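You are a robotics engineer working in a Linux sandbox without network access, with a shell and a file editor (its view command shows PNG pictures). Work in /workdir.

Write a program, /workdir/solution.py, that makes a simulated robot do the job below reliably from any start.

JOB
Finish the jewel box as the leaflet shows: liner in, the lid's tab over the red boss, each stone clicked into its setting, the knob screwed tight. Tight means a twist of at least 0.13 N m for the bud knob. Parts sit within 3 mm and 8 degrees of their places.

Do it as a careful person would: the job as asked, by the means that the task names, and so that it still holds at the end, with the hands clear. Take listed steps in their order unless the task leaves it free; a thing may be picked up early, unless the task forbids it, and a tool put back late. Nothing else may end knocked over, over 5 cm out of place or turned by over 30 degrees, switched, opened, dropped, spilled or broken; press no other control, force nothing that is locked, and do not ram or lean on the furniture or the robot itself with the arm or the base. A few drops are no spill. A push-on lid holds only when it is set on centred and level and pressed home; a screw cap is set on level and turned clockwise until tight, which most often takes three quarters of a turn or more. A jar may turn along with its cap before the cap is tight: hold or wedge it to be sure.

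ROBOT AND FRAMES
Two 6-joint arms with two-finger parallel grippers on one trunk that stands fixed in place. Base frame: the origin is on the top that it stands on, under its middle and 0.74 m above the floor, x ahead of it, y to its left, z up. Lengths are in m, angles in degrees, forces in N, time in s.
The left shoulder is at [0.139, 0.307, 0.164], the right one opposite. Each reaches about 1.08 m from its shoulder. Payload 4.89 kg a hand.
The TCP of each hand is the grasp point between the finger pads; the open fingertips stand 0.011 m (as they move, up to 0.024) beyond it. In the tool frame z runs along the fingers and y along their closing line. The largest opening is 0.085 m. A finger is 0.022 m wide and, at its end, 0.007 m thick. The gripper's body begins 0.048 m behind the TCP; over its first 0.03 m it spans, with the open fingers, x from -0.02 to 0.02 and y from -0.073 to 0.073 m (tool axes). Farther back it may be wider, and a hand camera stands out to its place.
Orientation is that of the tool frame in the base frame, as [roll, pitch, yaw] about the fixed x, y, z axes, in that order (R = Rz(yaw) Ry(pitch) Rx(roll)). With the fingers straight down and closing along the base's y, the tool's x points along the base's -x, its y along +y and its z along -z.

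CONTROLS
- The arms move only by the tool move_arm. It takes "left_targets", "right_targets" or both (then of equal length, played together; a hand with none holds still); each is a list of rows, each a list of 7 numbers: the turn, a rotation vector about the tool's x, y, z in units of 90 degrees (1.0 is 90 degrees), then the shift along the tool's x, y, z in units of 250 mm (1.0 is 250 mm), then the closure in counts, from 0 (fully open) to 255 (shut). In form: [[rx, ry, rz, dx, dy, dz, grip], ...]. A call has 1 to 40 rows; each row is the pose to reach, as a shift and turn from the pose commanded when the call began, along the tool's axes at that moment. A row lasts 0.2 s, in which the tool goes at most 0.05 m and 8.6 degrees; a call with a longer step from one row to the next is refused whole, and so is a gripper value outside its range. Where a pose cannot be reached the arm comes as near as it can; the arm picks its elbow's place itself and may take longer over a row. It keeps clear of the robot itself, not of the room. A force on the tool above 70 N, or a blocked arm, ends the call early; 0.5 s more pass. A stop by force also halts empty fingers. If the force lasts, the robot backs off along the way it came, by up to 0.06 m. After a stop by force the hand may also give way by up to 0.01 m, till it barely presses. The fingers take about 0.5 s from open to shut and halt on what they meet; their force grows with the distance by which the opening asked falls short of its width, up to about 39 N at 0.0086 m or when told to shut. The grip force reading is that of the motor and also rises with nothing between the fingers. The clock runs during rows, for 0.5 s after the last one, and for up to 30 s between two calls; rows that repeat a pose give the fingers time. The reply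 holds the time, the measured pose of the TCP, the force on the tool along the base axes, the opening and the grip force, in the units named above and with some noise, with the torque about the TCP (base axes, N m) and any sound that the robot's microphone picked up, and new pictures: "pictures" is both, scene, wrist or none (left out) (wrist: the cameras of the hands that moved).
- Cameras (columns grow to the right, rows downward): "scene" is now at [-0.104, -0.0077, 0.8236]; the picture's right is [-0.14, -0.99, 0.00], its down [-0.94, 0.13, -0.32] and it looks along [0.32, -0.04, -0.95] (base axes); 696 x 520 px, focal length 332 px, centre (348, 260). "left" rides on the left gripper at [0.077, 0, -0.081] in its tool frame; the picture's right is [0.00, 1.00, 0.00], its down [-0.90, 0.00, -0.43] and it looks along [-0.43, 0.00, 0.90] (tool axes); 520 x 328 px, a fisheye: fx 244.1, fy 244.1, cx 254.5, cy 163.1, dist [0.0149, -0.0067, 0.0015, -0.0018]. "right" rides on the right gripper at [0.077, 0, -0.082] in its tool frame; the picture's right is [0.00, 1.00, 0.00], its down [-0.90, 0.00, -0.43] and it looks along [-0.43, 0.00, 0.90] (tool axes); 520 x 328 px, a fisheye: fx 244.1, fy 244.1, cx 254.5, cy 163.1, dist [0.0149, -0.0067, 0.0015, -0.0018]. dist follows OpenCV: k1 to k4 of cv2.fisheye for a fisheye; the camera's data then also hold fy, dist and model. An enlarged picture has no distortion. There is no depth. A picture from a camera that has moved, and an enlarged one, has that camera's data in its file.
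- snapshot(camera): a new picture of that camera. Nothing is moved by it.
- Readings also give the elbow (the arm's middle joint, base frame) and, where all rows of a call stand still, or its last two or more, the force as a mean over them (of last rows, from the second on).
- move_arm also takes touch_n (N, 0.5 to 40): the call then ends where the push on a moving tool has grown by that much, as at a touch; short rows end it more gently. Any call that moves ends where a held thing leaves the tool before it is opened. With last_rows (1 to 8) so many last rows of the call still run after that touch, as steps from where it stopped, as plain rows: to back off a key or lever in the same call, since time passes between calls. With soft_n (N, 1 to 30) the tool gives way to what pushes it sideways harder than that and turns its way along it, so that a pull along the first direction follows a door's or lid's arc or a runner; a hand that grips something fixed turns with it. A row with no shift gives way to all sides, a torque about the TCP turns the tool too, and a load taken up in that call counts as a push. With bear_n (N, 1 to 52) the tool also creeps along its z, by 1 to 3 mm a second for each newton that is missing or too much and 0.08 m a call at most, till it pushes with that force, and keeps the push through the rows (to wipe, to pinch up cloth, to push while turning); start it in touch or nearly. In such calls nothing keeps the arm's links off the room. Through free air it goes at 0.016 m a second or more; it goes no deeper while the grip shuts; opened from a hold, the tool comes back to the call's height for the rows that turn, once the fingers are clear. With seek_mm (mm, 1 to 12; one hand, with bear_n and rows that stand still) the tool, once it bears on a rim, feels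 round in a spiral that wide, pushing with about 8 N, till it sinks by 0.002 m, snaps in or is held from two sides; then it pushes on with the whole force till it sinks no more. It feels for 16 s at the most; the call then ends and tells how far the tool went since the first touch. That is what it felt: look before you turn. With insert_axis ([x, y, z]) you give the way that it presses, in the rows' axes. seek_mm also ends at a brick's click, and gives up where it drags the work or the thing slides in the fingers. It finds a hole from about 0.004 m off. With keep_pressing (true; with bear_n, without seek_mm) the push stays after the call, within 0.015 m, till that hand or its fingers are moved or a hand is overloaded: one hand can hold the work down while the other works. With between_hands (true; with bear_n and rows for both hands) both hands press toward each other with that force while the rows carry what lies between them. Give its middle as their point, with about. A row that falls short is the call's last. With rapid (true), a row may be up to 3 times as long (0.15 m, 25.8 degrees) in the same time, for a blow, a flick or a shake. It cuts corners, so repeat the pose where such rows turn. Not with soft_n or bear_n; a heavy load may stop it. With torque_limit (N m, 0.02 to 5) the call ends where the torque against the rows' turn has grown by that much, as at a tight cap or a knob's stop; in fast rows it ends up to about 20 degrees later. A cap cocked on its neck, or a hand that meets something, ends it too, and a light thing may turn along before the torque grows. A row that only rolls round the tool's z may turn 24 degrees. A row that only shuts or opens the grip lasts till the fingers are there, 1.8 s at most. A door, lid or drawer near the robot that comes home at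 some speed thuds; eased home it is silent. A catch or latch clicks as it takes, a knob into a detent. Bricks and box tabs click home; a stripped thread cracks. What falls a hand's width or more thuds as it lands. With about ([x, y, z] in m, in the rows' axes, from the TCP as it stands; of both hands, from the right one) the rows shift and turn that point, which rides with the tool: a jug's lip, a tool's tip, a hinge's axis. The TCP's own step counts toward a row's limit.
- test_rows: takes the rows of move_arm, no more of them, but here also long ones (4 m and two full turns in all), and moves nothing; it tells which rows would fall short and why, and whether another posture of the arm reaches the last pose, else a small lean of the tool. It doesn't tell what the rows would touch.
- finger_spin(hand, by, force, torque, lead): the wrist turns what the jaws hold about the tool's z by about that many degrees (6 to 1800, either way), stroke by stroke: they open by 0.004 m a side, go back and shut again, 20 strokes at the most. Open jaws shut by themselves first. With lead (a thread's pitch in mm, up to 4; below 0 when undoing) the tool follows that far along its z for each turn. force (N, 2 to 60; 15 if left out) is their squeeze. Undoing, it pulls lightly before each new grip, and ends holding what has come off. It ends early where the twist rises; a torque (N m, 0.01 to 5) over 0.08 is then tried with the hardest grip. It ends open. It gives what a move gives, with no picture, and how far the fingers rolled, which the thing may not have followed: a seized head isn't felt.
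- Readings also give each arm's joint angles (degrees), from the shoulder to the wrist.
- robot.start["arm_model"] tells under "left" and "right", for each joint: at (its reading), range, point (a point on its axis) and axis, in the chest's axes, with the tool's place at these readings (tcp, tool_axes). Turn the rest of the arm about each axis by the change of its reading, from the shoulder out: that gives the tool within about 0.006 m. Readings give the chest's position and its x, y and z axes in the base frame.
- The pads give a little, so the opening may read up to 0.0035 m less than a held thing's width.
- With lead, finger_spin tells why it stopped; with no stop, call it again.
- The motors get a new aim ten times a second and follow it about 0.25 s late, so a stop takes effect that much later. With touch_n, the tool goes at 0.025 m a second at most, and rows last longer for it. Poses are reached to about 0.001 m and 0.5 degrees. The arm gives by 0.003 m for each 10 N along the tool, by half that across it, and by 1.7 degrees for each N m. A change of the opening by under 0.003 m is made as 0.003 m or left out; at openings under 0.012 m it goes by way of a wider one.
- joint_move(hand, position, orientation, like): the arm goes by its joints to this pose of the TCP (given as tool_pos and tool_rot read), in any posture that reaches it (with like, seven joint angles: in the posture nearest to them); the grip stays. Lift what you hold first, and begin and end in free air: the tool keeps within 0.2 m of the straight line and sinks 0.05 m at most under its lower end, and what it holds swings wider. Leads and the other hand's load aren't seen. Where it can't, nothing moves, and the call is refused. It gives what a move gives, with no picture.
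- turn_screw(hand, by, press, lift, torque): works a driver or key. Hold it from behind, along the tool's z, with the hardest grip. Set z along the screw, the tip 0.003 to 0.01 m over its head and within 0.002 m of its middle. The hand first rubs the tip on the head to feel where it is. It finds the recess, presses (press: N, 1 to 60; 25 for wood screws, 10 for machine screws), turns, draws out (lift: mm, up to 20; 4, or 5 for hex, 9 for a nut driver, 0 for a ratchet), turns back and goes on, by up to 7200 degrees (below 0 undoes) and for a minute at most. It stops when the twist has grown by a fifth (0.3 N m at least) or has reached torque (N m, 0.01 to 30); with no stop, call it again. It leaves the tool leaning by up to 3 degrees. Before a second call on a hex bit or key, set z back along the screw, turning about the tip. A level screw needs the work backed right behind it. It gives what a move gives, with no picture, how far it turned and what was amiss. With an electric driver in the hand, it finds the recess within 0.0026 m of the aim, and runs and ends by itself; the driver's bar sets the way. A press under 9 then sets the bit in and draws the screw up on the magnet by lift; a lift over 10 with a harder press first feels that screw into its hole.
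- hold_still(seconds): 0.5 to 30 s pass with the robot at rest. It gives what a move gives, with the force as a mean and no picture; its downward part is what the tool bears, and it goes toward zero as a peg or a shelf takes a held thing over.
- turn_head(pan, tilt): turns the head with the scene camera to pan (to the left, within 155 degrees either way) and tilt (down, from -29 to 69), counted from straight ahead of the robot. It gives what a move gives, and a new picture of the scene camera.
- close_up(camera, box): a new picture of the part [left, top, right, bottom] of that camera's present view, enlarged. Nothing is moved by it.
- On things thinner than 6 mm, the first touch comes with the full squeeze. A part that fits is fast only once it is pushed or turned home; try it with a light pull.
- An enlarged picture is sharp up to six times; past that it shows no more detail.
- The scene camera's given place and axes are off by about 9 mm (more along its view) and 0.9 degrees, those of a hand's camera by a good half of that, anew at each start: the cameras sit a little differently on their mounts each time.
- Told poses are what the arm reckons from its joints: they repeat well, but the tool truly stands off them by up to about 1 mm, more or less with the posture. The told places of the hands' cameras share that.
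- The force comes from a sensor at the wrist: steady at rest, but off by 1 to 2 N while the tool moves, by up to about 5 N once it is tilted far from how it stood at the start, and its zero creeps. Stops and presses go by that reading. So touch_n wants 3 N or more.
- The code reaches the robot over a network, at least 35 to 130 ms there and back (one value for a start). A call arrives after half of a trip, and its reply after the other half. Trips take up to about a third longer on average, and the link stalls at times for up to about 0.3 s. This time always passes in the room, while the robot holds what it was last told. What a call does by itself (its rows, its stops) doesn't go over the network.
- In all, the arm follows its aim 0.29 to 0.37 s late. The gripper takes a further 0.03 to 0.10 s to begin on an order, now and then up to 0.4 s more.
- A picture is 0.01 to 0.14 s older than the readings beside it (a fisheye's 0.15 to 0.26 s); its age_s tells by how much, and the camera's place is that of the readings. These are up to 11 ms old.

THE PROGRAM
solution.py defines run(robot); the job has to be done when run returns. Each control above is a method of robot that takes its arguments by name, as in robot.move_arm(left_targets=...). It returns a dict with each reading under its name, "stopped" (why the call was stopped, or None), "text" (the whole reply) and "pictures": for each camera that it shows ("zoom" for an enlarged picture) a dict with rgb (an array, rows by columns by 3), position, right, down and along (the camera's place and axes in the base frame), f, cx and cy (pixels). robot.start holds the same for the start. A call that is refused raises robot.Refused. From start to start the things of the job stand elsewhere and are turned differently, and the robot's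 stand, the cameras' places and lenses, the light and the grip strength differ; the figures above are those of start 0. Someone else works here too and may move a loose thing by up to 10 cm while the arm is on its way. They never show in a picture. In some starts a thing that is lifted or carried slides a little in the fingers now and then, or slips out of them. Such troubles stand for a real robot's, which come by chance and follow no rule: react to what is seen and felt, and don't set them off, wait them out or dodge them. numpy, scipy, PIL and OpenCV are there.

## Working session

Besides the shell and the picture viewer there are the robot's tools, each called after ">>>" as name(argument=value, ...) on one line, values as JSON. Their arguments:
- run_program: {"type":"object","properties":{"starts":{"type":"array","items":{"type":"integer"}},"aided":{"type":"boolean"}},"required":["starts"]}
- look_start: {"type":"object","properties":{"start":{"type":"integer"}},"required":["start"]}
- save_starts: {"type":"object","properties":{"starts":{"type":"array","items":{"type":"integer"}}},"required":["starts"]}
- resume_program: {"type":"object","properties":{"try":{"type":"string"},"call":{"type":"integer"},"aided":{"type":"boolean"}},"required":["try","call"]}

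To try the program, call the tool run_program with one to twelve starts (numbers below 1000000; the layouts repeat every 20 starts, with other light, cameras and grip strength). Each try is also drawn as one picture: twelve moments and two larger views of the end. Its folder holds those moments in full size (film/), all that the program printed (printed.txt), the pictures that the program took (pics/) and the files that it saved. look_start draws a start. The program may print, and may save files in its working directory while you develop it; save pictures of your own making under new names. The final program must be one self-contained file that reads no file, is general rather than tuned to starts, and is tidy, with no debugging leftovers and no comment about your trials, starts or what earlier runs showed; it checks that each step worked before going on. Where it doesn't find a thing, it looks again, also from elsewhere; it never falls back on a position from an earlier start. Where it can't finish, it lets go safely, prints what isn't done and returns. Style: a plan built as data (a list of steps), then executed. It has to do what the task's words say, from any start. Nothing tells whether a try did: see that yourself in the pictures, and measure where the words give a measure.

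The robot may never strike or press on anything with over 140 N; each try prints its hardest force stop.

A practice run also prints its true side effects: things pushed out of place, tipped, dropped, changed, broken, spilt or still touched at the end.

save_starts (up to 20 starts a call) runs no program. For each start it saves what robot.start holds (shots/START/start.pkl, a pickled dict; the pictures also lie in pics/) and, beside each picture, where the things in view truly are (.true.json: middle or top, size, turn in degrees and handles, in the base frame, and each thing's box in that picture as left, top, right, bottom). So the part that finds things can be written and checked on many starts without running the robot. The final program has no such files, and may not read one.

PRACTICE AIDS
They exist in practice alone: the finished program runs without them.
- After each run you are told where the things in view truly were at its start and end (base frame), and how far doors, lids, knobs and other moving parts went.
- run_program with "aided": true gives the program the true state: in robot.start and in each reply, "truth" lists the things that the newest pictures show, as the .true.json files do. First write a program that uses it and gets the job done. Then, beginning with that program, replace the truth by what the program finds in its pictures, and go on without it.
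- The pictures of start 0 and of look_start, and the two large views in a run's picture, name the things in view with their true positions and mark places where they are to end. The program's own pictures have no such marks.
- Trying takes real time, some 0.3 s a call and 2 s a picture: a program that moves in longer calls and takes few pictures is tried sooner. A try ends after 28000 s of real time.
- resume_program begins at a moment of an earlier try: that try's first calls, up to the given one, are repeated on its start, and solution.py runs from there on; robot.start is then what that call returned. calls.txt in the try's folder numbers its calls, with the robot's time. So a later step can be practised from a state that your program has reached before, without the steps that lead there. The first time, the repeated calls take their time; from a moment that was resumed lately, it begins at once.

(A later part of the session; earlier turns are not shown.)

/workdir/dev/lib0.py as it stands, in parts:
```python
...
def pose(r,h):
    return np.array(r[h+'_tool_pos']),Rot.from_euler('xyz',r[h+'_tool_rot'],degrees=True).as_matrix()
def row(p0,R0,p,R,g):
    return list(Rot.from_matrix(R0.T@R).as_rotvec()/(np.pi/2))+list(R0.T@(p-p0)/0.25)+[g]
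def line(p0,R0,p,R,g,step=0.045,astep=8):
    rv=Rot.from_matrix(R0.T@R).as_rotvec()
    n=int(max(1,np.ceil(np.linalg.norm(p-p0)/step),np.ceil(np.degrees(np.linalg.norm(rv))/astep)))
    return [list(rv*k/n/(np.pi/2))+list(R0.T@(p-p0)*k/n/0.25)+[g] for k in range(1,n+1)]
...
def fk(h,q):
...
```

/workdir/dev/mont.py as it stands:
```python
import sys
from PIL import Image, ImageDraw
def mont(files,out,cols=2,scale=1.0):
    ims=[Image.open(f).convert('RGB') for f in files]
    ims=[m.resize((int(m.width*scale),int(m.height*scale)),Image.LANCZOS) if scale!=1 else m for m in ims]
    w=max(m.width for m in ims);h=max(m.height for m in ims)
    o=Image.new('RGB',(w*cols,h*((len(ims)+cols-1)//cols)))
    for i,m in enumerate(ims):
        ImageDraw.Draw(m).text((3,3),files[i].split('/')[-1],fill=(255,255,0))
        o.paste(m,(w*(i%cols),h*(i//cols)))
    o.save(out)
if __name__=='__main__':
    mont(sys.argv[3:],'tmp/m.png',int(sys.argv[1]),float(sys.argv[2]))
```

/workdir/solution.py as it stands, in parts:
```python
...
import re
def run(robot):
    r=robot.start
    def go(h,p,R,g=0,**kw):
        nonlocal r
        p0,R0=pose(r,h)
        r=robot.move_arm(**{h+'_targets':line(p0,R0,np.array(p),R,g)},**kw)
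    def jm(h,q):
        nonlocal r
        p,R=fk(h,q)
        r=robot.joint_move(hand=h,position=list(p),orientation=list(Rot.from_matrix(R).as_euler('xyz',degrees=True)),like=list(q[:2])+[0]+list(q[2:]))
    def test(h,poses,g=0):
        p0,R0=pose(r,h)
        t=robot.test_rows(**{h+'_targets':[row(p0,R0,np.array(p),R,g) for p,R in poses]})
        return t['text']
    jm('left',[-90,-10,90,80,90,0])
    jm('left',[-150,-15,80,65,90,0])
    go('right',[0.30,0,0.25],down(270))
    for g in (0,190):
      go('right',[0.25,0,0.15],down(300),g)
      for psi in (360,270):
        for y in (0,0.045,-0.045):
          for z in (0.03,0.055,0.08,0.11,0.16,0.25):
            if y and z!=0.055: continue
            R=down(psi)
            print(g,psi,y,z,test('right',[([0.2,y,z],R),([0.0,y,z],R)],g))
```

>>> run_program(starts=[1], aided=true)

```text
start 1: the program ran to its end; ended at 13 s after 37 calls; force stops 0; side effects: none; picture: runs/007_start1/film.png
truly, at the start (base frame, m): velvet liner middle [0.218, -0.179, 0.013], turned 53.0 degrees; jewel box lid middle [0.027, -0.201, 0.02], turned 87.0 degrees; lotus collar middle [-0.041, 0.094, 0.004], turned 71.0 degrees; square turquoise stone middle [0.127, 0.121, 0.007], turned 55.0 degrees; square turquoise stone middle [0.246, 0.058, 0.007], turned 141.0 degrees; square turquoise stone middle [0.271, 0.146, 0.007], turned 91.0 degrees; square turquoise stone middle [0.248, 0.357, 0.007], turned 120.0 degrees; round coral stone middle [0.282, 0.101, 0.008], turned 45.0 degrees; round coral stone middle [0.118, 0.196, 0.008], turned 133.0 degrees; round lapis stone middle [0.18, 0.181, 0.008], turned 96.0 degrees; round lapis stone middle [0.163, 0.375, 0.008], turned 116.0 degrees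; bud knob middle [0.081, 0.251, 0.014], turned 89.0 degrees; jewel box middle [0.131, 0.0, 0.02], turned 90.0 degrees
truly, at the end (base frame, m): velvet liner middle [0.218, -0.179, 0.013], turned 53.0 degrees; jewel box lid middle [0.027, -0.201, 0.02], turned 87.0 degrees; lotus collar middle [-0.041, 0.094, 0.004], turned 71.0 degrees; square turquoise stone middle [0.127, 0.121, 0.007], turned 55.0 degrees; square turquoise stone middle [0.246, 0.058, 0.007], turned 141.0 degrees; square turquoise stone middle [0.271, 0.146, 0.007], turned 91.0 degrees; square turquoise stone middle [0.248, 0.357, 0.007], turned 120.0 degrees; round coral stone middle [0.282, 0.101, 0.008], turned 45.0 degrees; round coral stone middle [0.118, 0.196, 0.008], turned 133.0 degrees; round lapis stone middle [0.18, 0.181, 0.008], turned 96.0 degrees; round lapis stone middle [0.163, 0.375, 0.008], turned 116.0 degrees; bud knob middle [0.081, 0.251, 0.014], turned 89.0 degrees; jewel box middle [0.131, 0.0, 0.02], turned 90.0 degrees
uld fall short: row 2 (row 2: the arm would meet the robot's body; short by 0.058 m and 0.0 degrees; no clear posture reaches the last pose from here)
190 360 0 0.11 right hand would fall short: row 2 (row 2: the arm would meet the robot's body; short by 0.05 m and 0.0 degrees; no clear posture reaches the last pose from here)
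190 360 0 0.16 right hand would fall short: row 2 (row 2: the arm would meet the robot's body; short by 0.039 m and 0.0 degrees; no clear posture reaches the last pose from here)
190 360 0 0.25 right hand would fall short: row 2 (row 2: the arm would meet the robot's body; short by 0.017 m and 0.0 degrees; no clear posture reaches the last pose from here)
190 360 0.045 0.055 right hand would fall short: row 2 (row 2: the arm would meet the robot's body; short by 0.058 m and 0.0 degrees; no clear posture reaches the last pose from here)
190 360 -0.045 0.055 right hand would fall short: row 2 (row 2: the arm would meet the robot's body; short by 0.058 m and 0.0 degrees; no clear posture reaches the last pose from here)
190 270 0 0.03 right hand would fall short: row 2 (row 2: the arm would meet the robot's body; short by 0.095 m and 0.0 degrees; no clear posture reaches the last pose from here)
190 270 0 0.055 right hand would fall short: row 2 (row 2: the arm would meet the robot's body; short by 0.083 m and 0.0 degrees; no clear posture reaches the last pose from here)
190 270 0 0.08 right hand would fall short: row 2 (row 2: the arm would meet the robot's body; short by 0.073 m and 0.0 degrees; no clear posture reaches the last pose from here)
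190 270 0 0.11 right hand would fall short: row 2 (row 2: the arm would meet the robot's body; short by 0.066 m and 0.0 degrees; no clear posture reaches the last pose from here)
190 270 0 0.16 right hand would fall short: row 2 (row 2: the arm would meet the robot's body; short by 0.055 m and 0.0 degrees; no clear posture reaches the last pose from here)
190 270 0 0.25 right hand would fall short: row 2 (row 2: the arm would meet the robot's body; short by 0.033 m and 0.0 degrees; no clear posture reaches the last pose from here)
190 270 0.045 0.055 right hand would fall short: row 2 (row 2: the arm would meet the robot's body; short by 0.062 m and 0.0 degrees; no clear posture reaches the last pose from here)
190 270 -0.045 0.055 right hand would fall short: row 2 (row 2: the arm would meet the robot's body; short by 0.063 m and 0.0 degrees; no clear posture reaches the last pose from here)
```

```bash
cd /workdir; sed 's/right hand would fall short: row 2 (row 2: the arm would//; s/ and 0.0 degrees; no clear posture reaches the last pose from here//' runs/007_start1/printed.txt
```

```text
0 360 0 0.03  meet the robot's body; short by 0.069 m)
0 360 0 0.055  meet the robot's body; short by 0.064 m)
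0 360 0 0.08  meet the robot's body; short by 0.058 m)
0 360 0 0.11  meet the robot's body; short by 0.05 m; it does with the tool turned by [0.0, 30.0, 0.0] degrees about the base axes)
0 360 0 0.16  meet the robot's body; short by 0.039 m; it does with the tool turned by [-21.0, 21.0, 0.0] degrees about the base axes)
0 360 0 0.25  meet the robot's body; short by 0.018 m; it does with the tool turned by [-11.0, 11.0, 0.0] degrees about the base axes)
0 360 0.045 0.055  meet the robot's body; short by 0.065 m)
0 360 -0.045 0.055  meet the robot's body; short by 0.065 m)
0 270 0 0.03  meet the robot's body; short by 0.11 m)
0 270 0 0.055  meet the robot's body; short by 0.106 m)
0 270 0 0.08  meet the robot's body; short by 0.09 m)
0 270 0 0.11  meet the robot's body; short by 0.083 m)
0 270 0 0.16  meet the robot's body; short by 0.07 m)
0 270 0 0.25  meet the robot's body; short by 0.049 m)
0 270 0.045 0.055  meet the robot's body; short by 0.091 m)
0 270 -0.045 0.055  meet the robot's body; short by 0.093 m)
190 360 0 0.03  meet the robot's body; short by 0.069 m)
190 360 0 0.055  meet the robot's body; short by 0.064 m)
190 360 0 0.08  meet the robot's body; short by 0.058 m)
190 360 0 0.11  meet the robot's body; short by 0.05 m)
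190 360 0 0.16  meet the robot's body; short by 0.039 m)
190 360 0 0.25  meet the robot's body; short by 0.017 m)
190 360 0.045 0.055  meet the robot's body; short by 0.058 m)
190 360 -0.045 0.055  meet the robot's body; short by 0.058 m)
190 270 0 0.03  meet the robot's body; short by 0.095 m)
190 270 0 0.055  meet the robot's body; short by 0.083 m)
190 270 0 0.08  meet the robot's body; short by 0.073 m)
190 270 0 0.11  meet the robot's body; short by 0.066 m)
190 270 0 0.16  meet the robot's body; short by 0.055 m)
190 270 0 0.25  meet the robot's body; short by 0.033 m)
190 270 0.045 0.055  meet the robot's body; short by 0.062 m)
190 270 -0.045 0.055  meet the robot's body; short by 0.063 m)
```

```bash
cd /workdir; cat > dev/kin.py <<'E'
import numpy as np
from scipy.spatial.transform import Rotation

UP = np.array([0.0, 0.0, 1.0])
MIRROR = {"right": np.array([1.0, 1.0, 1.0]), "left": np.array([1.0, -1.0, 1.0])}
FOOT = np.array([0.06, -0.42, 0.0])
JOINT_LOW = np.array([-168.0, -93.0, 4.0, -64.0, -168.0, -171.0])
JOINT_HIGH = np.array([168.0, 110.0, 162.0, 271.0, 168.0, 171.0])

def rot_z(deg):
    c, s = np.cos(np.radians(deg)), np.sin(np.radians(deg))
    return np.array([[c, -s, 0], [s, c, 0], [0, 0, 1.0]])

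def down(yaw, lean=0.0):
    c, s = np.cos(np.radians(lean)), np.sin(np.radians(lean))
    return rot_z(yaw) @ np.array([[c, 0, -s], [0, -1.0, 0], [-s, 0, -c]])

def skeleton(hand, q):
    q1, q2, q3, q4, q5, q6 = np.radians(np.atleast_2d(q)).T[:, :, None]
    out = np.cos(q1) * [1, 0, 0] + np.sin(q1) * [0, 1, 0]
    side = np.cross(UP, out)
    hub = FOOT + 0.164 * UP + 0 * out
    elbow = hub + 0.425 * (np.sin(q2) * out + np.cos(q2) * UP)
    wrist = elbow + 0.392 * (np.sin(q2 + q3) * out + np.cos(q2 + q3) * UP)
    link = np.cos(q2 + q3 - q4) * out - np.sin(q2 + q3 - q4) * UP
    z = np.cos(q5) * side + np.sin(q5) * np.cross(side, link)
    x = -link * np.cos(q6) - np.cross(z, link) * np.sin(q6)
    tcp = wrist + 0.134 * side + 0.1 * link + 0.242 * z
    hub, side, elbow, wrist, link, x, z, tcp = (v * MIRROR[hand] for v in (hub, side, elbow, wrist, link, x, z, tcp))
    return dict(hub=hub, side=side, elbow=elbow, wrist=wrist, link=link, tcp=tcp, axes=np.stack([x, np.cross(z, x), z], -1))

def solve_arm(hand, p, R, flip=False):
    x, z = R[:, 0] * MIRROR[hand], R[:, 2] * MIRROR[hand]
    centre = p * MIRROR[hand] - 0.242 * z - FOOT - 0.164 * UP
    span = np.hypot(*centre[:2])
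    if span < 0.14:
        return None
    q1 = np.arctan2(centre[1], centre[0]) - np.arcsin(0.134 / span)
    out = np.array([np.cos(q1), np.sin(q1), 0])
    side = np.cross(UP, out)
    q5 = np.arccos(z @ side) * (-1 if flip else 1)
    link = np.cross(z, side) / np.sin(q5)
    r, h = (centre - 0.1 * link) @ out, (centre - 0.1 * link)[2]
    bend = (r * r + h * h - 0.425 ** 2 - 0.392 ** 2) / (2 * 0.425 * 0.392)
    if abs(bend) > 1:
        return None
    q3 = np.arccos(bend)
    q2 = np.arctan2(r, h) - np.arctan2(0.392 * np.sin(q3), 0.425 + 0.392 * bend)
    q4 = (q2 + q3 - np.arctan2(-link[2], link @ out) + 1.3) % (2 * np.pi) - 1.3
    q6 = np.arctan2(-x @ np.cross(z, link), -x @ link)
    q = np.degrees([q1, q2, q3, q4, q5, q6])
    return q if np.all((q > JOINT_LOW) & (q < JOINT_HIGH)) else None

def limbs(hand, q, width=0.085):
    """capsules: name -> (a, b, radius)"""
    k = skeleton(hand, q)
    hub, side, elbow, wrist, link, tcp = (k[n] for n in ("hub", "side", "elbow", "wrist", "link", "tcp"))
    tool = lambda *v: tcp + k["axes"] @ np.array(v)
    half = width / 2
    knuckle = 0.040 + 0.25 * half
    c = {
        "foot": (hub - 0.164 * UP, hub - 0.15 * UP, 0.076),
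        "column": (hub - 0.164 * UP, hub + 0.02 * UP, 0.06),
        "shoulder": (hub, hub + 0.158 * side, 0.06),
        "upper": (hub + 0.138 * side, elbow + 0.138 * side, 0.05),
        "elbow": (elbow + 0.007 * side, elbow + 0.15 * side, 0.056),
        "fore": (elbow + 0.007 * side, wrist + 0.007 * side, 0.04),
        "wrist1": (wrist - 0.013 * side, wrist + 0.13 * side, 0.04),
        "wrist2": (wrist + 0.134 * side - 0.02 * link, wrist + 0.134 * side + 0.11 * link, 0.04),
        "wrist3": (tool(0, 0, -0.262), tool(0, 0, -0.11), 0.04),
        "knuckles": (tool(0, -knuckle, -0.065), tool(0, knuckle, -0.065), 0.022),
        "finger1": (tool(0, -knuckle, -0.055), tool(0, -half - 0.002, 0.005), 0.013),
        "finger2": (tool(0, knuckle, -0.055), tool(0, half + 0.002, 0.005), 0.013),
        "camera": (tool(0.03, 0, -0.11), tool(0.078, 0, -0.095), 0.025),
    }
    return c

def seg_dist(a, b, c, d):
    u, v, w = b - a, d - c, a - c
    dot = lambda x, y: (x * y).sum(-1)
    uu, vv, uv, uw, vw = dot(u, u), dot(v, v), dot(u, v), dot(u, w), dot(v, w)
    s = np.clip((uv * vw - vv * uw) / np.maximum(uu * vv - uv * uv, 1e-12), 0, 1)
    t = np.clip((uv * s + vw) / vv, 0, 1)
    s = np.clip((uv * t - uw) / uu, 0, 1)
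    return np.linalg.norm(w + s[..., None] * u - t[..., None] * v, axis=-1)

MAST = {"mast": (np.array([0.0, 0, 0.12]), np.array([-0.16, 0, 0.8]), 0.018),
        "plinth": (np.array([0.0, 0, 0.0]), np.array([0.0, 0, 0.03]), 0.055),
        "neck": (np.array([0.0, 0, 0.0]), np.array([0.0, 0, 0.08]), 0.04)}
def gaps(hand, q, other_q, width=0.085):
    me = limbs(hand, q, width)
    ot = limbs("left" if hand == "right" else "right", other_q)
    out = {}
    names = list(me)
    for n in names[2:]:
        a, b, r = me[n]
        for m, (c, d, s) in list(MAST.items()) + [("o_" + k, v) for k, v in ot.items()]:
            out[n, m] = seg_dist(a, b, c, d) - r - s
    for n in names[6:]:
        for m in names[:4] + (["fore"] if n in ("camera", "knuckles", "finger1", "finger2") else []):
            a, b, r = me[n]; c, d, s = me[m]
            out[n, m] = seg_dist(a, b, c, d) - r - s
    return out
E
cat > dev/mkprobe.py <<'E'
import sys; sys.path.insert(0,'dev')
from kin import *
import pickle
rng=np.random.default_rng(int(sys.argv[1]))
PARK=np.array([-150,-15,80,65,90,0.])
q=np.array([51.8,12.2,98.4,110.6,90.2,-38.0]); k=skeleton('left',q); print(solve_arm('left',k['tcp'][0],k['axes'][0]), down(0,20))
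probes=[];cnt={}
hub=np.array([0.27,0.0,0.15])
for it in range(6000):
    tgt=np.array([rng.uniform(-0.12,0.3),rng.uniform(-0.4,0.42),rng.choice([0.025,0.025,0.07,0.12])])
    yaw=rng.uniform(0,360); R=down(yaw,rng.choice([0,0,15]))
    a=rng.uniform(0,2*np.pi); src=tgt+0.12*np.array([np.cos(a),np.sin(a),0])
    if src[0]<-0.1: continue
    via=np.array([0.25,max(src[1],-0.12),0.15])
    def seg(p,q,n): return [solve_arm('right',p+(q-p)*t,R) for t in np.linspace(0,1,n)]
    Q=seg(hub,via,6)+seg(via,src,12)
    if any(x is None for x in Q): continue
    Q=np.array(Q)
    if np.abs(np.diff(Q[:,5])).max()>60: continue
    if min(v.min() for v in gaps('right',Q,PARK).values())<0.025: continue
    Q2=seg(src,tgt,25)
    if any(x is None for x in Q2): continue
    Q2=np.array(Q2)
    if np.abs(np.diff(Q2[:,5])).max()>60: continue
    g=gaps('right',Q2,PARK); m=np.min(list(g.values()),0)
    if m.min()>-0.02: continue
    i=np.argmax(m<0); key=min(g,key=lambda k:g[k][i])
    cnt[key]=cnt.get(key,0)+1
    if cnt[key]>10: continue
    # rotation as turn about z from yaw 225 by joint 6
    probes.append(dict(via=via.tolist(),src=src.tolist(),tgt=tgt.tolist(),R=R.tolist(),q6=Q[0][5],key=key))
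print(cnt,len(probes))
pickle.dump(probes,open('tmp/probes.pkl','wb'))
open('solution.py','w').write(open('dev/lib0.py').read()+'PROBES='+repr([{k:(float(v) if k=='q6' else v) for k,v in p.items()} for p in probes])+'''
def run(robot):
    r=robot.start
    def go(h,p,R,g=0,**kw):
        nonlocal r
        p0,R0=pose(r,h)
        r=robot.move_arm(**{h+'_targets':line(p0,R0,np.array(p),R,g)},**kw)
    def jm(h,q):
        nonlocal r
        p,R=fk(h,q)
        r=robot.joint_move(hand=h,position=list(p),orientation=list(Rot.from_matrix(R).as_euler('xyz',degrees=True)),like=list(q[:2])+[0]+list(q[2:]))
    def test(h,poses,g=0):
        p0,R0=pose(r,h)
        t=robot.test_rows(**{h+'_targets':[row(p0,R0,np.array(p),R,g) for p,R in poses]})
        return t['text']
    jm('left',[-90,-10,90,80,90,0])
    jm('left',[-150,-15,80,65,90,0])
    hub=[0.27,0,0.15]
    go('right',hub,down(226))
    for P in PROBES:
        R=np.array(P['R'])
        print(test('right',[(hub,down(226-P['q6']/2)),(hub,R),(P['via'],R),(P['src'],R),(P['tgt'],R)]))
''')
E
time python3 dev/mkprobe.py 1
```

```text
[ 51.8  12.2  98.4 110.6  90.2 -38. ] [[ 0.93969262  0.         -0.34202014]
 [ 0.         -1.          0.        ]
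 [-0.34202014  0.         -0.93969262]]
{('finger1', 'o_foot'): 5, ('wrist2', 'mast'): 36, ('finger2', 'plinth'): 15, ('finger2', 'o_foot'): 6, ('wrist3', 'o_shoulder'): 1, ('camera', 'o_column'): 25, ('knuckles', 'o_shoulder'): 1, ('knuckles', 'o_column'): 16, ('knuckles', 'shoulder'): 21, ('camera', 'neck'): 9, ('knuckles', 'neck'): 3, ('camera', 'shoulder'): 14, ('wrist3', 'shoulder'): 1, ('wrist1', 'mast'): 2, ('camera', 'mast'): 9, ('wrist3', 'o_column'): 2, ('finger1', 'plinth'): 10, ('finger2', 'o_column'): 2, ('finger2', 'neck'): 4, ('knuckles', 'mast'): 5, ('camera', 'o_shoulder'): 3, ('finger1', 'neck'): 2, ('wrist3', 'mast'): 1, ('camera', 'o_upper'): 1} 127
real	0m57.715s
user	0m57.769s
sys	0m0.056s
```

>>> run_program(starts=[1], aided=true)

```text
start 1: the program ran to its end; ended at 15 s after 130 calls; force stops 0; side effects: none; picture: runs/008_start1/film.png
truly, at the start (base frame, m): velvet liner middle [0.218, -0.179, 0.013], turned 53.0 degrees; jewel box lid middle [0.027, -0.201, 0.02], turned 87.0 degrees; lotus collar middle [-0.041, 0.094, 0.004], turned 71.0 degrees; square turquoise stone middle [0.127, 0.121, 0.007], turned 55.0 degrees; square turquoise stone middle [0.246, 0.058, 0.007], turned 141.0 degrees; square turquoise stone middle [0.271, 0.146, 0.007], turned 91.0 degrees; square turquoise stone middle [0.248, 0.357, 0.007], turned 120.0 degrees; round coral stone middle [0.282, 0.101, 0.008], turned 45.0 degrees; round coral stone middle [0.118, 0.196, 0.008], turned 133.0 degrees; round lapis stone middle [0.18, 0.181, 0.008], turned 96.0 degrees; round lapis stone middle [0.163, 0.375, 0.008], turned 116.0 degrees; bud knob middle [0.081, 0.251, 0.014], turned 89.0 degrees; jewel box middle [0.131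, 0.0, 0.02], turned 90.0 degrees
truly, at the end (base frame, m): velvet liner middle [0.218, -0.179, 0.013], turned 53.0 degrees; jewel box lid middle [0.027, -0.201, 0.02], turned 87.0 degrees; lotus collar middle [-0.041, 0.094, 0.004], turned 71.0 degrees; square turquoise stone middle [0.127, 0.121, 0.007], turned 55.0 degrees; square turquoise stone middle [0.246, 0.058, 0.007], turned 141.0 degrees; square turquoise stone middle [0.271, 0.146, 0.007], turned 91.0 degrees; square turquoise stone middle [0.248, 0.357, 0.007], turned 120.0 degrees; round coral stone middle [0.282, 0.101, 0.008], turned 45.0 degrees; round coral stone middle [0.118, 0.196, 0.008], turned 133.0 degrees; round lapis stone middle [0.18, 0.181, 0.008], turned 96.0 degrees; round lapis stone middle [0.163, 0.375, 0.008], turned 116.0 degrees; bud knob middle [0.081, 0.251, 0.014], turned 89.0 degrees; jewel box middle [0.131, 0.0, 0.02], turned 90.0 degrees
ees; no clear posture reaches the last pose from here)
right hand would fall short: row 5 (row 5: the arm would meet the robot's body; short by 0.055 m and 0.0 degrees; no clear posture reaches the last pose from here; it does with the tool turned by [-2.0, 15.0, 0.0] degrees about the base axes)
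right hand would fall short: row 5 (row 5: the arm would meet the robot's body; short by 0.094 m and 0.0 degrees; no clear posture reaches the last pose from here)
right hand would fall short: row 5 (row 5: the arm would meet the robot's body; short by 0.118 m and 0.0 degrees; no clear posture reaches the last pose from here)
right hand would fall short: row 5 (row 5: the arm would meet the other arm; short by 0.082 m and 0.0 degrees; no clear posture reaches the last pose from here)
right hand would fall short: row 5 (row 5: the arm would meet the robot's body; short by 0.071 m and 0.0 degrees; no clear posture reaches the last pose from here)
right hand would fall short: row 5 (row 5: the arm would meet the robot's body; short by 0.085 m and 0.0 degrees; no clear posture reaches the last pose from here)
right hand would fall short: row 5 (row 5: the arm would meet the robot's body; short by 0.055 m and 0.0 degrees; no clear posture reaches the last pose from here; it does with the tool turned by [-14.0, 25.0, -8.0] degrees about the base axes)
right hand would fall short: row 5 (row 5: the arm would meet the robot's body; short by 0.067 m and 0.0 degrees; no clear posture reaches the last pose from here)
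right hand would fall short: row 5 (row 5: the arm would meet the other arm; short by 0.057 m and 0.0 degrees; no clear posture reaches the last pose from here)
right hand would fall short: row 4, 5 (row 4: the arm would meet the other arm; short by 0.157 m and 0.0 degrees; no clear posture reaches the last pose from here)
right hand would fall short: row 5 (row 5: the arm would meet the robot's body; short by 0.051 m and 0.0 degrees; no clear posture reaches the last pose from here; it does with the tool turned by [-29.0, -8.0, 0.0] degrees about the base axes)
right hand would fall short: row 5 (row 5: the arm would meet the robot's body; short by 0.079 m and 0.0 degrees; no clear posture reaches the last pose from here)
right hand would fall short: row 5 (row 5: the arm would meet the robot's body; short by 0.026 m and 0.0 degrees; no clear posture reaches the last pose from here; it does with the tool turned by [-12.0, 8.0, 0.0] degrees about the base axes)
```

```bash
cd /workdir; cat > dev/evprobe.py <<'E'
import sys; sys.path.insert(0,'dev')
from kin import *
import pickle,re
PARK=np.array([-150,-15,80,65,90,0.])
P=pickle.load(open('tmp/probes.pkl','rb'))
L=open(sys.argv[1]+'/printed.txt').read().strip().split('\n')
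res={}
for p,l in zip(P,L):
    m=re.search(r'\(row (\d): (.*?); short by ([\d.]+) m and ([\d.]+)',l)
    if not m: print('free',p['key']);continue
    k=int(m[1]); 
    pts=[None,None,[0.27,0,0.15],p['via'],p['src'],p['tgt']]
    if k<3: print(l);continue
    a,b=np.array(pts[k-1]),np.array(pts[k]); x=b+(a-b)/np.linalg.norm(a-b)*float(m[3])
    q=solve_arm('right',x,np.array(p['R']))
    if q is None: print('noik',l);continue
    g=gaps('right',q,PARK); key=min(g,key=lambda k:g[k][0])
    res.setdefault(key,[]).append(f"{g[key][0]*1000:.0f}"+('*' if k!=5 else ''))
for k in sorted(res): print(k,' '.join(res[k]))
E
python3 dev/evprobe.py runs/008_start1
```

```text
('camera', 'mast') -9 6 -14 -13 -6 3 -5 -7
('camera', 'neck') -11 -17 -13 -17 -13 -13 -7 -12
('camera', 'o_column') 15 13 11 15 31 11 2 6 6 15 12 15
('camera', 'o_shoulder') 12 22
('camera', 'o_upper') 24
('camera', 'shoulder') 7 13 14 16 15 14 23 23 17 15
('finger1', 'neck') -3 5 21 -6
('finger1', 'o_foot') 42 29 35 22 44
('finger1', 'plinth') -0 -8 7 -5 0 -1 -10 -9 -3 -3 -2
('finger2', 'neck') -5 -4 -8
('finger2', 'o_column') 19
('finger2', 'o_foot') 43 44 31 48 20 38 37
('finger2', 'plinth') -5 -3 -2 -6 -3 -2 -5 -4 -1 -3
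('knuckles', 'mast') -4 8 7 11 3
('knuckles', 'neck') -5 -8 -4
('knuckles', 'o_column') 16 25 43* 50 29* 21 22 23 18 34
('knuckles', 'shoulder') 26 31 32* 30 33 30 36 36 31 35
('wrist1', 'column') 37
('wrist1', 'mast') 13
('wrist2', 'mast') 2 -7 7 -2 -1 -8 1 -2 -8 1 14
('wrist2', 'upper') 32*
('wrist3', 'o_column') 32 32*
('wrist3', 'o_shoulder') 36
```

```bash
cd /workdir; cat dev/lib0.py > solution.py; cat >> solution.py <<'E'
import re
def run(robot):
    r=robot.start
    def go(h,p,R,g=0,**kw):
        nonlocal r
        p0,R0=pose(r,h)
        r=robot.move_arm(**{h+'_targets':line(p0,R0,np.array(p),R,g)},**kw)
    def jm(h,q):
        nonlocal r
        p,R=fk(h,q)
        r=robot.joint_move(hand=h,position=list(p),orientation=list(Rot.from_matrix(R).as_euler('xyz',degrees=True)),like=list(q[:2])+[0]+list(q[2:]))
    def test(h,poses,g=0):
        p0,R0=pose(r,h)
        t=robot.test_rows(**{h+'_targets':[row(p0,R0,np.array(p),R,g) for p,R in poses]})
        m=re.search(r'\(row (\d): (.*?); short by ([\d.]+) m and ([\d.]+)',t['text'])
        return ('' if int(m[1])==len(poses) else '*'+m[1]+':')+m[3] if m else 'ok'
    jm('left',[-90,-10,90,80,90,0])
    jm('left',[-150,-15,80,65,90,0])
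    for g in (0,100,160,200):
      go('right',[0.2,0.15,0.15],down(270),g)
      r=robot.hold_still(seconds=0.5)
      print('width',g,r['right_width'])
      if g==100: continue
      for ang in (-20,-60,-100,-135):
        d=np.array([np.cos(np.radians(ang)),np.sin(np.radians(ang)),0])
        B=np.array([0.06,0.42,0.027])
        out=[]
        for dy,lean in [(0,0),(0,15),(0,30),(0,45),(-90,0)]:
            R=down(ang+dy,-lean)
            out.append(test('right',[([0.2,0.15,0.15],down(ang+dy)),([0.2,0.15,0.15],R),(B+0.22*d,R),(B,R)],g))
        print(g,ang,out)
    for z in (0.05,0.1,0.15,0.2,0.25):
        d=np.array([0.5,-0.866,0]);B=np.array([0.06,0.42,z])
        print(z,[test('right',[([0.2,0.15,0.15],down(-60,-l)),(B+0.22*d,down(-60,-l)),(B,down(-60,-l))],g) for l in (0,15,30,45)])
E
```

```text
(no output)
```

>>> run_program(starts=[1], aided=true)

```text
start 1: the program ran to its end; ended at 21 s after 90 calls; force stops 0; side effects: none; picture: runs/009_start1/film.png
truly, at the start (base frame, m): velvet liner middle [0.218, -0.179, 0.013], turned 53.0 degrees; jewel box lid middle [0.027, -0.201, 0.02], turned 87.0 degrees; lotus collar middle [-0.041, 0.094, 0.004], turned 71.0 degrees; square turquoise stone middle [0.127, 0.121, 0.007], turned 55.0 degrees; square turquoise stone middle [0.246, 0.058, 0.007], turned 141.0 degrees; square turquoise stone middle [0.271, 0.146, 0.007], turned 91.0 degrees; square turquoise stone middle [0.248, 0.357, 0.007], turned 120.0 degrees; round coral stone middle [0.282, 0.101, 0.008], turned 45.0 degrees; round coral stone middle [0.118, 0.196, 0.008], turned 133.0 degrees; round lapis stone middle [0.18, 0.181, 0.008], turned 96.0 degrees; round lapis stone middle [0.163, 0.375, 0.008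], turned 116.0 degrees; bud knob middle [0.081, 0.251, 0.014], turned 89.0 degrees; jewel box middle [0.131, 0.0, 0.02], turned 90.0 degrees
truly, at the end (base frame, m): velvet liner middle [0.218, -0.179, 0.013], turned 53.0 degrees; jewel box lid middle [0.027, -0.201, 0.02], turned 87.0 degrees; lotus collar middle [-0.041, 0.094, 0.004], turned 71.0 degrees; square turquoise stone middle [0.127, 0.121, 0.007], turned 55.0 degrees; square turquoise stone middle [0.246, 0.058, 0.007], turned 141.0 degrees; square turquoise stone middle [0.271, 0.146, 0.007], turned 91.0 degrees; square turquoise stone middle [0.248, 0.357, 0.007], turned 120.0 degrees; round coral stone middle [0.282, 0.101, 0.008], turned 45.0 degrees; round coral stone middle [0.118, 0.196, 0.008], turned 133.0 degrees; round lapis stone middle [0.18, 0.181, 0.008], turned 96.0 degrees; round lapis stone middle [0.163, 0.375, 0.008], turned 116.0 degrees; bud knob middle [0.081, 0.251, 0.014], turned 89.0 degrees; jewel box middle [0.131, 0.0, 0.02], turned 90.0 degrees
width 0 0.0852
0 -20 ['0.136', '0.107', '0.105', '0.106', '0.171']
0 -60 ['0.132', '0.105', '0.098', '0.099', '0.179']
0 -100 ['0.131', '*3:0.049', '*3:0.061', '*3:0.064', '0.178']
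0 -135 ['0.132', '*3:0.184', '*3:0.252', '*3:0.29', '0.173']
width 100 0.052
width 160 0.032
160 -20 ['0.138', '0.109', '0.107', '0.109', '0.151']
160 -60 ['0.133', '0.114', '0.113', '0.114', '0.161']
160 -100 ['0.131', '*3:0.049', '*3:0.061', '*3:0.064', '0.161']
160 -135 ['0.131', '*3:0.184', '*3:0.252', '*3:0.29', '0.155']
width 200 0.018
200 -20 ['0.136', '0.107', '0.106', '0.106', '0.147']
200 -60 ['0.132', '0.114', '0.114', '0.114', '0.158']
200 -100 ['0.132', '*3:0.049', '*3:0.063', '*3:0.064', '0.158']
200 -135 ['0.132', '*3:0.182', '*3:0.252', '*3:0.291', '0.153']
0.05 ['0.132', '0.121', '0.127', '0.129']
0.1 ['0.128', '0.105', '0.109', '0.113']
0.15 ['0.107', '0.094', '0.099', '0.103']
0.2 ['0.087', '0.092', '0.096', '0.098']
0.25 ['0.142', '0.074', '0.074', '0.072']
```

```bash
cd /workdir; cat > dev/lib1.py <<'E'
import re
PARK=np.array([-150,-15,80,65,90,0.])
class Bot:
    def __init__(s,robot):
        s.robot=robot; s.r=robot.start; s.g={'left':0,'right':0}; s.truth=robot.start.get('truth')
    def pose(s,h): return np.array(s.r[h+'_tool_pos']),Rotation.from_euler('xyz',s.r[h+'_tool_rot'],degrees=True).as_matrix()
    def q(s,h):
        j=s.r[h+'_joint angles']; return np.array(j[:2]+j[3:])
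    def row(s,h,p,R,g):
        p0,R0=s.pose(h)
        return list(Rotation.from_matrix(R0.T@R).as_rotvec()/(np.pi/2))+list(R0.T@(p-p0)/0.25)+[g]
    def say(s,h,tag=''):
        r=s.r
        known=('stopped','text','time','pictures','truth','chest position','chest axes','head pan, tilt')
        ex={k:v for k,v in r.items() if k not in known and not k.startswith(('left_','right_')) and 'joints allow' not in k}
        print(tag,h,r['time'],r['stopped'],r[h+'_tool_pos'],r[h+'_tool_rot'],'F',r[h+'_ft_force'],'M',r[h+'_moment'],'w',r[h+'_width'],r[h+'_finger_force'],ex or '')
    def send(s,h,rows,tag='',**kw):
        for i in range(0,1):
            s.r=s.robot.move_arm(**{h+'_targets':rows},**kw)
        s.say(h,tag); return s.r
    def go(s,h,p,R=None,g=None,step=0.045,hold=0,tag='',**kw):
        p0,R0=s.pose(h); p=np.array(p,float)
        if R is None: R=R0
        if g is not None: s.g[h]=g
        rv=Rotation.from_matrix(R0.T@R).as_rotvec()
        n=int(max(1,np.ceil(np.linalg.norm(p-p0)/step),np.ceil(np.degrees(np.linalg.norm(rv))/8)))
        rows=[list(rv*k/n/(np.pi/2))+list(R0.T@(p-p0)*k/n/0.25)+[s.g[h]] for k in range(1,n+1)]
        return s.send(h,rows+[rows[-1]]*hold,tag,**kw)
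    def by(s,h,d,**kw): return s.go(h,s.pose(h)[0]+np.array(d),**kw)
    def grip(s,h,g,**kw):
        s.g[h]=g; return s.send(h,[[0]*6+[g]]*2,'grip',**kw)
    def jm(s,h,q):
        k=skeleton(h,q)
        s.r=s.robot.joint_move(hand=h,position=list(k['tcp'][0]),orientation=list(Rotation.from_matrix(k['axes'][0]).as_euler('xyz',degrees=True)),like=list(q[:2])+[0]+list(q[2:]))
        s.say(h,'jm')
    def park(s,h):
        q=s.q(h); s.jm(h,[min(q[0],10),-10,90,80,90,0]); s.jm(h,[-70,-10,90,80,90,0]); s.jm(h,PARK)
    def unpark(s,h):
        s.jm(h,[-70,-10,90,80,90,0]); s.jm(h,[10,-10,100,90,90,0])
    def to(s,h,p,R,**kw):
        """straight line, yaw by the way the last joint allows"""
        p=np.array(p,float); p0,R0=s.pose(h); q0=s.q(h); q1=solve_arm(h,p,R)
        assert q1 is not None
        if abs((q1[5]-q1[0])-(q0[5]-q0[0]))>150:
            qm=(q0+q1)/2; s.go(h,(p+p0)/2,skeleton(h,qm)['axes'][0])
        return s.go(h,p,R,**kw)
    def thing(s,name,i=0): return [t for t in s.truth if name==t['name']][i]
    def zoom(s,h,P,half=50):
        p,R=s.pose(h); c=R.T@(np.array(P)-p)-np.array([0.077,0,-0.0815])
        v=np.array([c[1],c@[-0.9035,0,-0.4286],c@[-0.4286,0,0.9035]])
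        t=np.arctan2(np.hypot(*v[:2]),v[2]); u=np.array([254.5,163.1])+244*t*v[:2]/np.hypot(*v[:2])
        b=[u[0]-half,u[1]-half,u[0]+half,u[1]+half]
        b=[int(x) for x in np.clip(b,0,[520,328,520,328])]
        return s.robot.close_up(camera=h,box=b)
def counts(w): return int(round(np.interp(w,[0,0.018,0.032,0.052,0.0852],[255,200,160,100,0])))
E
cat > dev/e1.py <<'E'
def run(robot):
    b=Bot(robot); h='left'
    b.park('right')
    b.to(h,[0.3,0.1,0.2],down(90))
    b.to(h,[0.2,0.0,0.17],down(0),g=255)
    b.go(h,[0.066,0,0.16],pictures='both')
    b.go(h,[0.066,0,0.125],touch_n=3,tag='bracket',pictures='both')
    b.go(h,[0.066,0,0.16])
    b.go(h,[0.25,0,0.16],g=counts(0.045))
    b.go(h,[0.26,0,0.04])
    b.go(h,[0.30,-0.03,0.04])
    b.go(h,[0.30,-0.03,0.0],touch_n=3,tag='table')
    b.r=robot.hold_still(seconds=0.5); b.say(h)
    b.by(h,[0,0,0.02],g=counts(0.018))
    b.go(h,[0.30,-0.03,0.0],touch_n=3,tag='table')
    b.r=robot.hold_still(seconds=0.5); b.say(h)
    b.by(h,[0,0,0.1],g=counts(0.045))
    t=b.thing('velvet liner'); c=np.array(t['centre'])*[1,1,0]
    b.to(h,c+[0,0,0.12],down(t['yaw']),pictures='wrist')
    b.go(h,c+[0,0,0.032],down(t['yaw']),step=0.02,pictures='wrist')
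    b.grip(h,255)
    b.by(h,[0,0,0.06],step=0.02,hold=3,pictures='wrist')
    bx=np.array(b.thing('jewel box')['centre'])*[1,1,0]
    b.go(h,bx+[0,0,0.085],down(90),pictures='both')
    b.go(h,bx+[0,0,0.085],down(90))
    b.go(h,bx+[0,0,0.02],down(90),touch_n=4,tag='liner',pictures='both')
    b.grip(h,counts(0.04))
    b.by(h,[0,0,0.09],pictures='both')
    t=b.thing('jewel box lid'); c=np.array(t['centre'])*[1,1,0]; y=t['yaw']-90
    c=c-rot_z(y)@[0.008,0,0]
    b.to(h,[0.16,c[1],0.13],down(y))
    b.go(h,c+[0,0,0.13],down(y),pictures='wrist')
    b.zoom(h,c,100)
    b.go(h,c+[0,0,0.07],down(y),pictures='wrist')
    b.zoom(h,c+[0,0,0.02],45)
    b.go(h,c+[0,0,0.036],down(y),touch_n=3,pictures='wrist')
    b.grip(h,255)
    b.by(h,[0,0,0.05],step=0.02,hold=3,pictures='wrist')
    b.go(h,[0.16,c[1],0.09],down(0))
    b.go(h,[0.16,bx[1],0.09],down(0))
    b.go(h,bx+[0,0,0.085],down(0),pictures='both')
    b.go(h,bx+[0,0,0.085],down(0))
    b.go(h,bx+[0,0,0.05],down(0),touch_n=4,tag='lid',pictures='both')
    b.send(h,[[0]*6+[255]]*8,'bear',bear_n=15)
    b.grip(h,counts(0.045))
    b.by(h,[0,0,0.07],pictures='both')
    b.zoom(h,bx+[0,0,0.04],110)
E
cat dev/kin.py dev/lib1.py dev/e1.py > solution.py
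```

```text
(no output)
```

>>> run_program(starts=[1], aided=true)

```text
start 1: the program ran to its end; ended at 67 s after 43 calls; force stops 0; side effects: none; picture: runs/010_start1/film.png
truly, at the start (base frame, m): velvet liner middle [0.218, -0.179, 0.013], turned 53.0 degrees; jewel box lid middle [0.027, -0.201, 0.02], turned 87.0 degrees; lotus collar middle [-0.041, 0.094, 0.004], turned 71.0 degrees; square turquoise stone middle [0.127, 0.121, 0.007], turned 55.0 degrees; square turquoise stone middle [0.246, 0.058, 0.007], turned 141.0 degrees; square turquoise stone middle [0.271, 0.146, 0.007], turned 91.0 degrees; square turquoise stone middle [0.248, 0.357, 0.007], turned 120.0 degrees; round coral stone middle [0.282, 0.101, 0.008], turned 45.0 degrees; round coral stone middle [0.118, 0.196, 0.008], turned 133.0 degrees; round lapis stone middle [0.18, 0.181, 0.008], turned 96.0 degrees; round lapis stone middle [0.163, 0.375, 0.008], turned 116.0 degrees; bud knob middle [0.081, 0.251, 0.014], turned 89.0 degrees; jewel box middle [0.131, 0.0, 0.02], turned 90.0 degrees
truly, at the end (base frame, m): jewel box lid middle [0.139, 0.0, 0.054], turned 90.0 degrees; lotus collar middle [-0.041, 0.094, 0.004], turned 71.0 degrees; square turquoise stone middle [0.127, 0.121, 0.007], turned 55.0 degrees; square turquoise stone middle [0.246, 0.058, 0.007], turned 141.0 degrees; square turquoise stone middle [0.271, 0.146, 0.007], turned 91.0 degrees; square turquoise stone middle [0.248, 0.357, 0.007], turned 120.0 degrees; round coral stone middle [0.282, 0.101, 0.008], turned 45.0 degrees; round coral stone middle [0.118, 0.196, 0.008], turned 133.0 degrees; round lapis stone middle [0.18, 0.181, 0.008], turned 96.0 degrees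; round lapis stone middle [0.163, 0.375, 0.008], turned 116.0 degrees; bud knob middle [0.081, 0.251, 0.014], turned 89.0 degrees; jewel box middle [0.131, 0.0, 0.02], turned 90.0 degrees; leaflet middle [-0.241, 0.011, 0.133], turned 94.0 degrees
ne, as far along as the tool got [0.1305, -0.0002, 0.0361] [-180.0, 0.2, 90.0] F [0.5, -0.1, 0.2] M [0.02, 0.08, 0.01] w 0.016 45.1 {'stopped in row 2 (left hand)': "the force on the tool changed by as much as was asked; the commanded pose now lies on the row's line, as far along as the tool got"}
grip left 43.4 None [0.1305, -0.0001, 0.0361] [-180.0, 0.2, 90.0] F [0.1, 0.1, 0.3] M [-0.02, 0.01, 0.01] w 0.0396 0.1 
 left 44.5 None [0.1311, 0.0004, 0.1268] [-180.0, 0.3, 90.0] F [0.3, -0.3, -0.2] M [0.01, 0.02, 0.02] w 0.0396 0.1 
 left 47.6 None [0.1601, -0.201, 0.1286] [-179.8, 0.3, -2.9] F [-0.2, 0.1, 0.2] M [-0.04, -0.04, 0.02] w 0.0396 0.0 
 left 49.1 None [0.0185, -0.2008, 0.1301] [180.0, -0.1, -2.8] F [0.3, -0.5, 0.2] M [0.03, 0.03, 0.0] w 0.0396 0.1 
 left 50.2 None [0.0193, -0.2005, 0.0698] [180.0, 0.1, -3.3] F [0.2, -0.2, 0.5] M [0.02, 0.01, 0.02] w 0.0396 0.0 
 left 52.3 None [0.0192, -0.2004, 0.0362] [179.9, 0.1, -2.8] F [0.4, -0.3, 0.6] M [0.01, 0.03, -0.01] w 0.0396 0.1 
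grip left 53.6 None [0.0191, -0.2003, 0.0363] [179.9, 0.1, -2.8] F [0.5, 1.0, 3.4] M [-0.39, -0.02, -0.01] w 0.024 44.8 
 left 55.5 None [0.0192, -0.2004, 0.0861] [180.0, 0.1, -2.8] F [-0.2, -0.6, -3.8] M [0.07, -0.04, 0.0] w 0.024 45.3 
 left 56.9 None [0.1605, -0.2011, 0.0905] [179.9, 0.1, -0.1] F [-0.1, -0.3, -2.8] M [0.04, -0.04, 0.01] w 0.024 45.1 
 left 58.8 None [0.159, -0.0001, 0.09] [-179.9, -0.5, -0.1] F [0.3, -0.5, -2.8] M [0.06, 0.04, 0.0] w 0.024 45.0 
 left 59.7 None [0.1316, 0.0001, 0.0854] [179.8, 0.4, -0.1] F [0.8, -0.4, -3.1] M [0.06, 0.1, -0.01] w 0.024 44.8 
 left 60.6 None [0.1316, 0.0002, 0.0854] [-179.7, -0.1, -0.1] F [0.6, -0.5, -3.0] M [0.06, 0.09, -0.01] w 0.024 44.5 
lid left 62.0 stopped in row 1 (left hand): the force on the tool changed by as much as was asked; the commanded pose now lies on the row's line, as far along as the tool got [0.1302, 0.0001, 0.0742] [-179.7, -0.1, -0.1] F [-0.2, -0.1, -3.2] M [-0.01, -0.04, -0.01] w 0.024 45.1 {'stopped in row 1 (left hand)': "the force on the tool changed by as much as was asked; the commanded pose now lies on the row's line, as far along as the tool got"}
bear left 64.2 None [0.1309, -0.0005, 0.0703] [-179.8, -0.1, 0.0] F [-1.9, 3.4, 11.1] M [0.06, 0.06, 0.08] w 0.024 44.7 
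grip left 65.9 None [0.1308, -0.0005, 0.0702] [-179.8, -0.1, 0.0] F [0.1, 0.0, 0.4] M [-0.01, 0.02, 0.03] w 0.0452 0.0 
 left 67.0 None [0.1306, -0.0, 0.1364] [-179.9, -0.1, 0.0] F [0.5, -0.2, -0.1] M [0.0, 0.04, 0.0] w 0.0452 0.1
```

```bash
cd /workdir; cut -c1-330 runs/010_start1/printed.txt | sed 's/the force on the tool changed by as much as was asked; the commanded pose now lies on the row.s line, as far along as the tool got/TOUCH/g' | head -27 | tail -22; ls runs/010_start1/pics/*left.png; python3 dev/mont.py 3 1.0 $(ls runs/010_start1/pics/*left.png | tail -n +2 | head -15)
```

```text
 left 14.3 None [0.0655, 0.0, 0.1614] [179.6, -0.4, -0.1] F [0.3, -0.2, 0.4] M [0.02, 0.05, -0.01] w 0.0 34.1 
bracket left 16.4 None [0.0656, -0.0003, 0.1242] [179.6, -0.1, -0.2] F [0.5, -0.2, 0.7] M [0.05, 0.06, 0.02] w 0.0 34.6 
 left 17.3 None [0.0665, -0.0002, 0.1607] [179.5, -0.1, -0.2] F [0.1, -0.2, 0.0] M [0.02, 0.01, -0.01] w 0.0 35.2 
 left 19.0 None [0.2509, 0.0007, 0.1591] [-180.0, 0.2, -0.2] F [-0.1, 0.2, 0.2] M [-0.04, -0.01, 0.0] w 0.0444 0.1 
 left 20.2 None [0.2597, -0.0005, 0.04] [-179.9, 0.1, -0.2] F [0.1, 0.1, 0.4] M [-0.04, 0.02, 0.0] w 0.0444 0.0 
 left 21.3 None [0.3002, -0.03, 0.04] [-179.9, 0.1, -0.2] F [0.2, 0.4, 0.0] M [-0.09, 0.03, 0.0] w 0.0444 0.1 
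table left 23.1 stopped in row 1 (left hand): TOUCH [0.3002, -0.0301, 0.0219] [-180.0, 0.0, -0.2] F [0.4, -0.3, 1.0] M [0.04, 0.08, 0.0] w 0.0444 0.1 {'stopped in row 1 (left hand)': "the force on the tool
 left 24.1 None [0.3002, -0.0301, 0.0219] [-180.0, 0.0, -0.2] F [0.5, -0.3, 1.0] M [0.03, 0.05, 0.01] w 0.0444 0.0 
 left 25.6 None [0.3001, -0.0298, 0.0421] [-180.0, 0.1, -0.2] F [0.3, -0.3, -0.3] M [0.04, 0.04, -0.01] w 0.0184 0.0 
table left 27.3 stopped in row 1 (left hand): TOUCH [0.3002, -0.0304, 0.0242] [-180.0, 0.1, -0.2] F [0.0, 0.0, 1.2] M [-0.03, -0.02, 0.02] w 0.0184 0.0 {'stopped in row 1 (left hand)': "the force on the to
 left 28.4 None [0.3002, -0.0303, 0.0242] [-180.0, 0.1, -0.2] F [0.1, -0.1, 0.6] M [-0.01, 0.01, 0.02] w 0.0184 0.1 
 left 29.7 None [0.2999, -0.0296, 0.1242] [-180.0, 0.0, -0.2] F [0.6, -0.1, 0.1] M [0.02, 0.06, 0.0] w 0.0444 0.2 
 left 31.8 None [0.2187, -0.1794, 0.1204] [180.0, 0.3, 53.3] F [0.6, 0.2, 0.1] M [-0.05, 0.06, 0.02] w 0.0444 0.0 
 left 33.5 None [0.2178, -0.1788, 0.0319] [179.9, -0.1, 52.8] F [0.4, -0.5, 0.2] M [0.05, 0.06, 0.02] w 0.0444 0.0 
grip left 34.8 None [0.2178, -0.1788, 0.032] [179.9, -0.1, 52.8] F [0.2, 0.3, 0.9] M [-0.03, 0.01, 0.01] w 0.016 44.9 
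 left 36.7 None [0.2179, -0.1786, 0.0922] [179.9, -0.1, 52.8] F [0.2, 0.0, -0.7] M [-0.01, 0.01, 0.0] w 0.016 44.9 
 left 38.3 None [0.1304, -0.0002, 0.0853] [179.9, -0.1, 90.0] F [0.2, -0.5, 0.1] M [0.07, 0.02, -0.02] w 0.016 44.3 
 left 39.2 None [0.1316, -0.0007, 0.0851] [179.9, -0.1, 90.0] F [0.3, -0.6, 0.1] M [0.06, 0.03, -0.02] w 0.016 44.4 
liner left 42.2 stopped in row 2 (left hand): TOUCH [0.1305, -0.0002, 0.0361] [-180.0, 0.2, 90.0] F [0.5, -0.1, 0.2] M [0.02, 0.08, 0.01] w 0.016 45.1 {'stopped in row 2 (left hand)': "the force on the too
grip left 43.4 None [0.1305, -0.0001, 0.0361] [-180.0, 0.2, 90.0] F [0.1, 0.1, 0.3] M [-0.02, 0.01, 0.01] w 0.0396 0.1 
 left 44.5 None [0.1311, 0.0004, 0.1268] [-180.0, 0.3, 90.0] F [0.3, -0.3, -0.2] M [0.01, 0.02, 0.02] w 0.0396 0.1 
 left 47.6 None [0.1601, -0.201, 0.1286] [-179.8, 0.3, -2.9] F [-0.2, 0.1, 0.2] M [-0.04, -0.04, 0.02] w 0.0396 0.0 
runs/010_start1/pics/000_left.png
runs/010_start1/pics/008_left.png
runs/010_start1/pics/009_left.png
runs/010_start1/pics/022_left.png
runs/010_start1/pics/023_left.png
runs/010_start1/pics/026_left.png
runs/010_start1/pics/027_left.png
runs/010_start1/pics/029_left.png
runs/010_start1/pics/031_left.png
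runs/010_start1/pics/033_left.png
runs/010_start1/pics/035_left.png
runs/010_start1/pics/038_left.png
runs/010_start1/pics/040_left.png
runs/010_start1/pics/044_left.png
runs/010_start1/pics/046_left.png
runs/010_start1/pics/049_left.png
```

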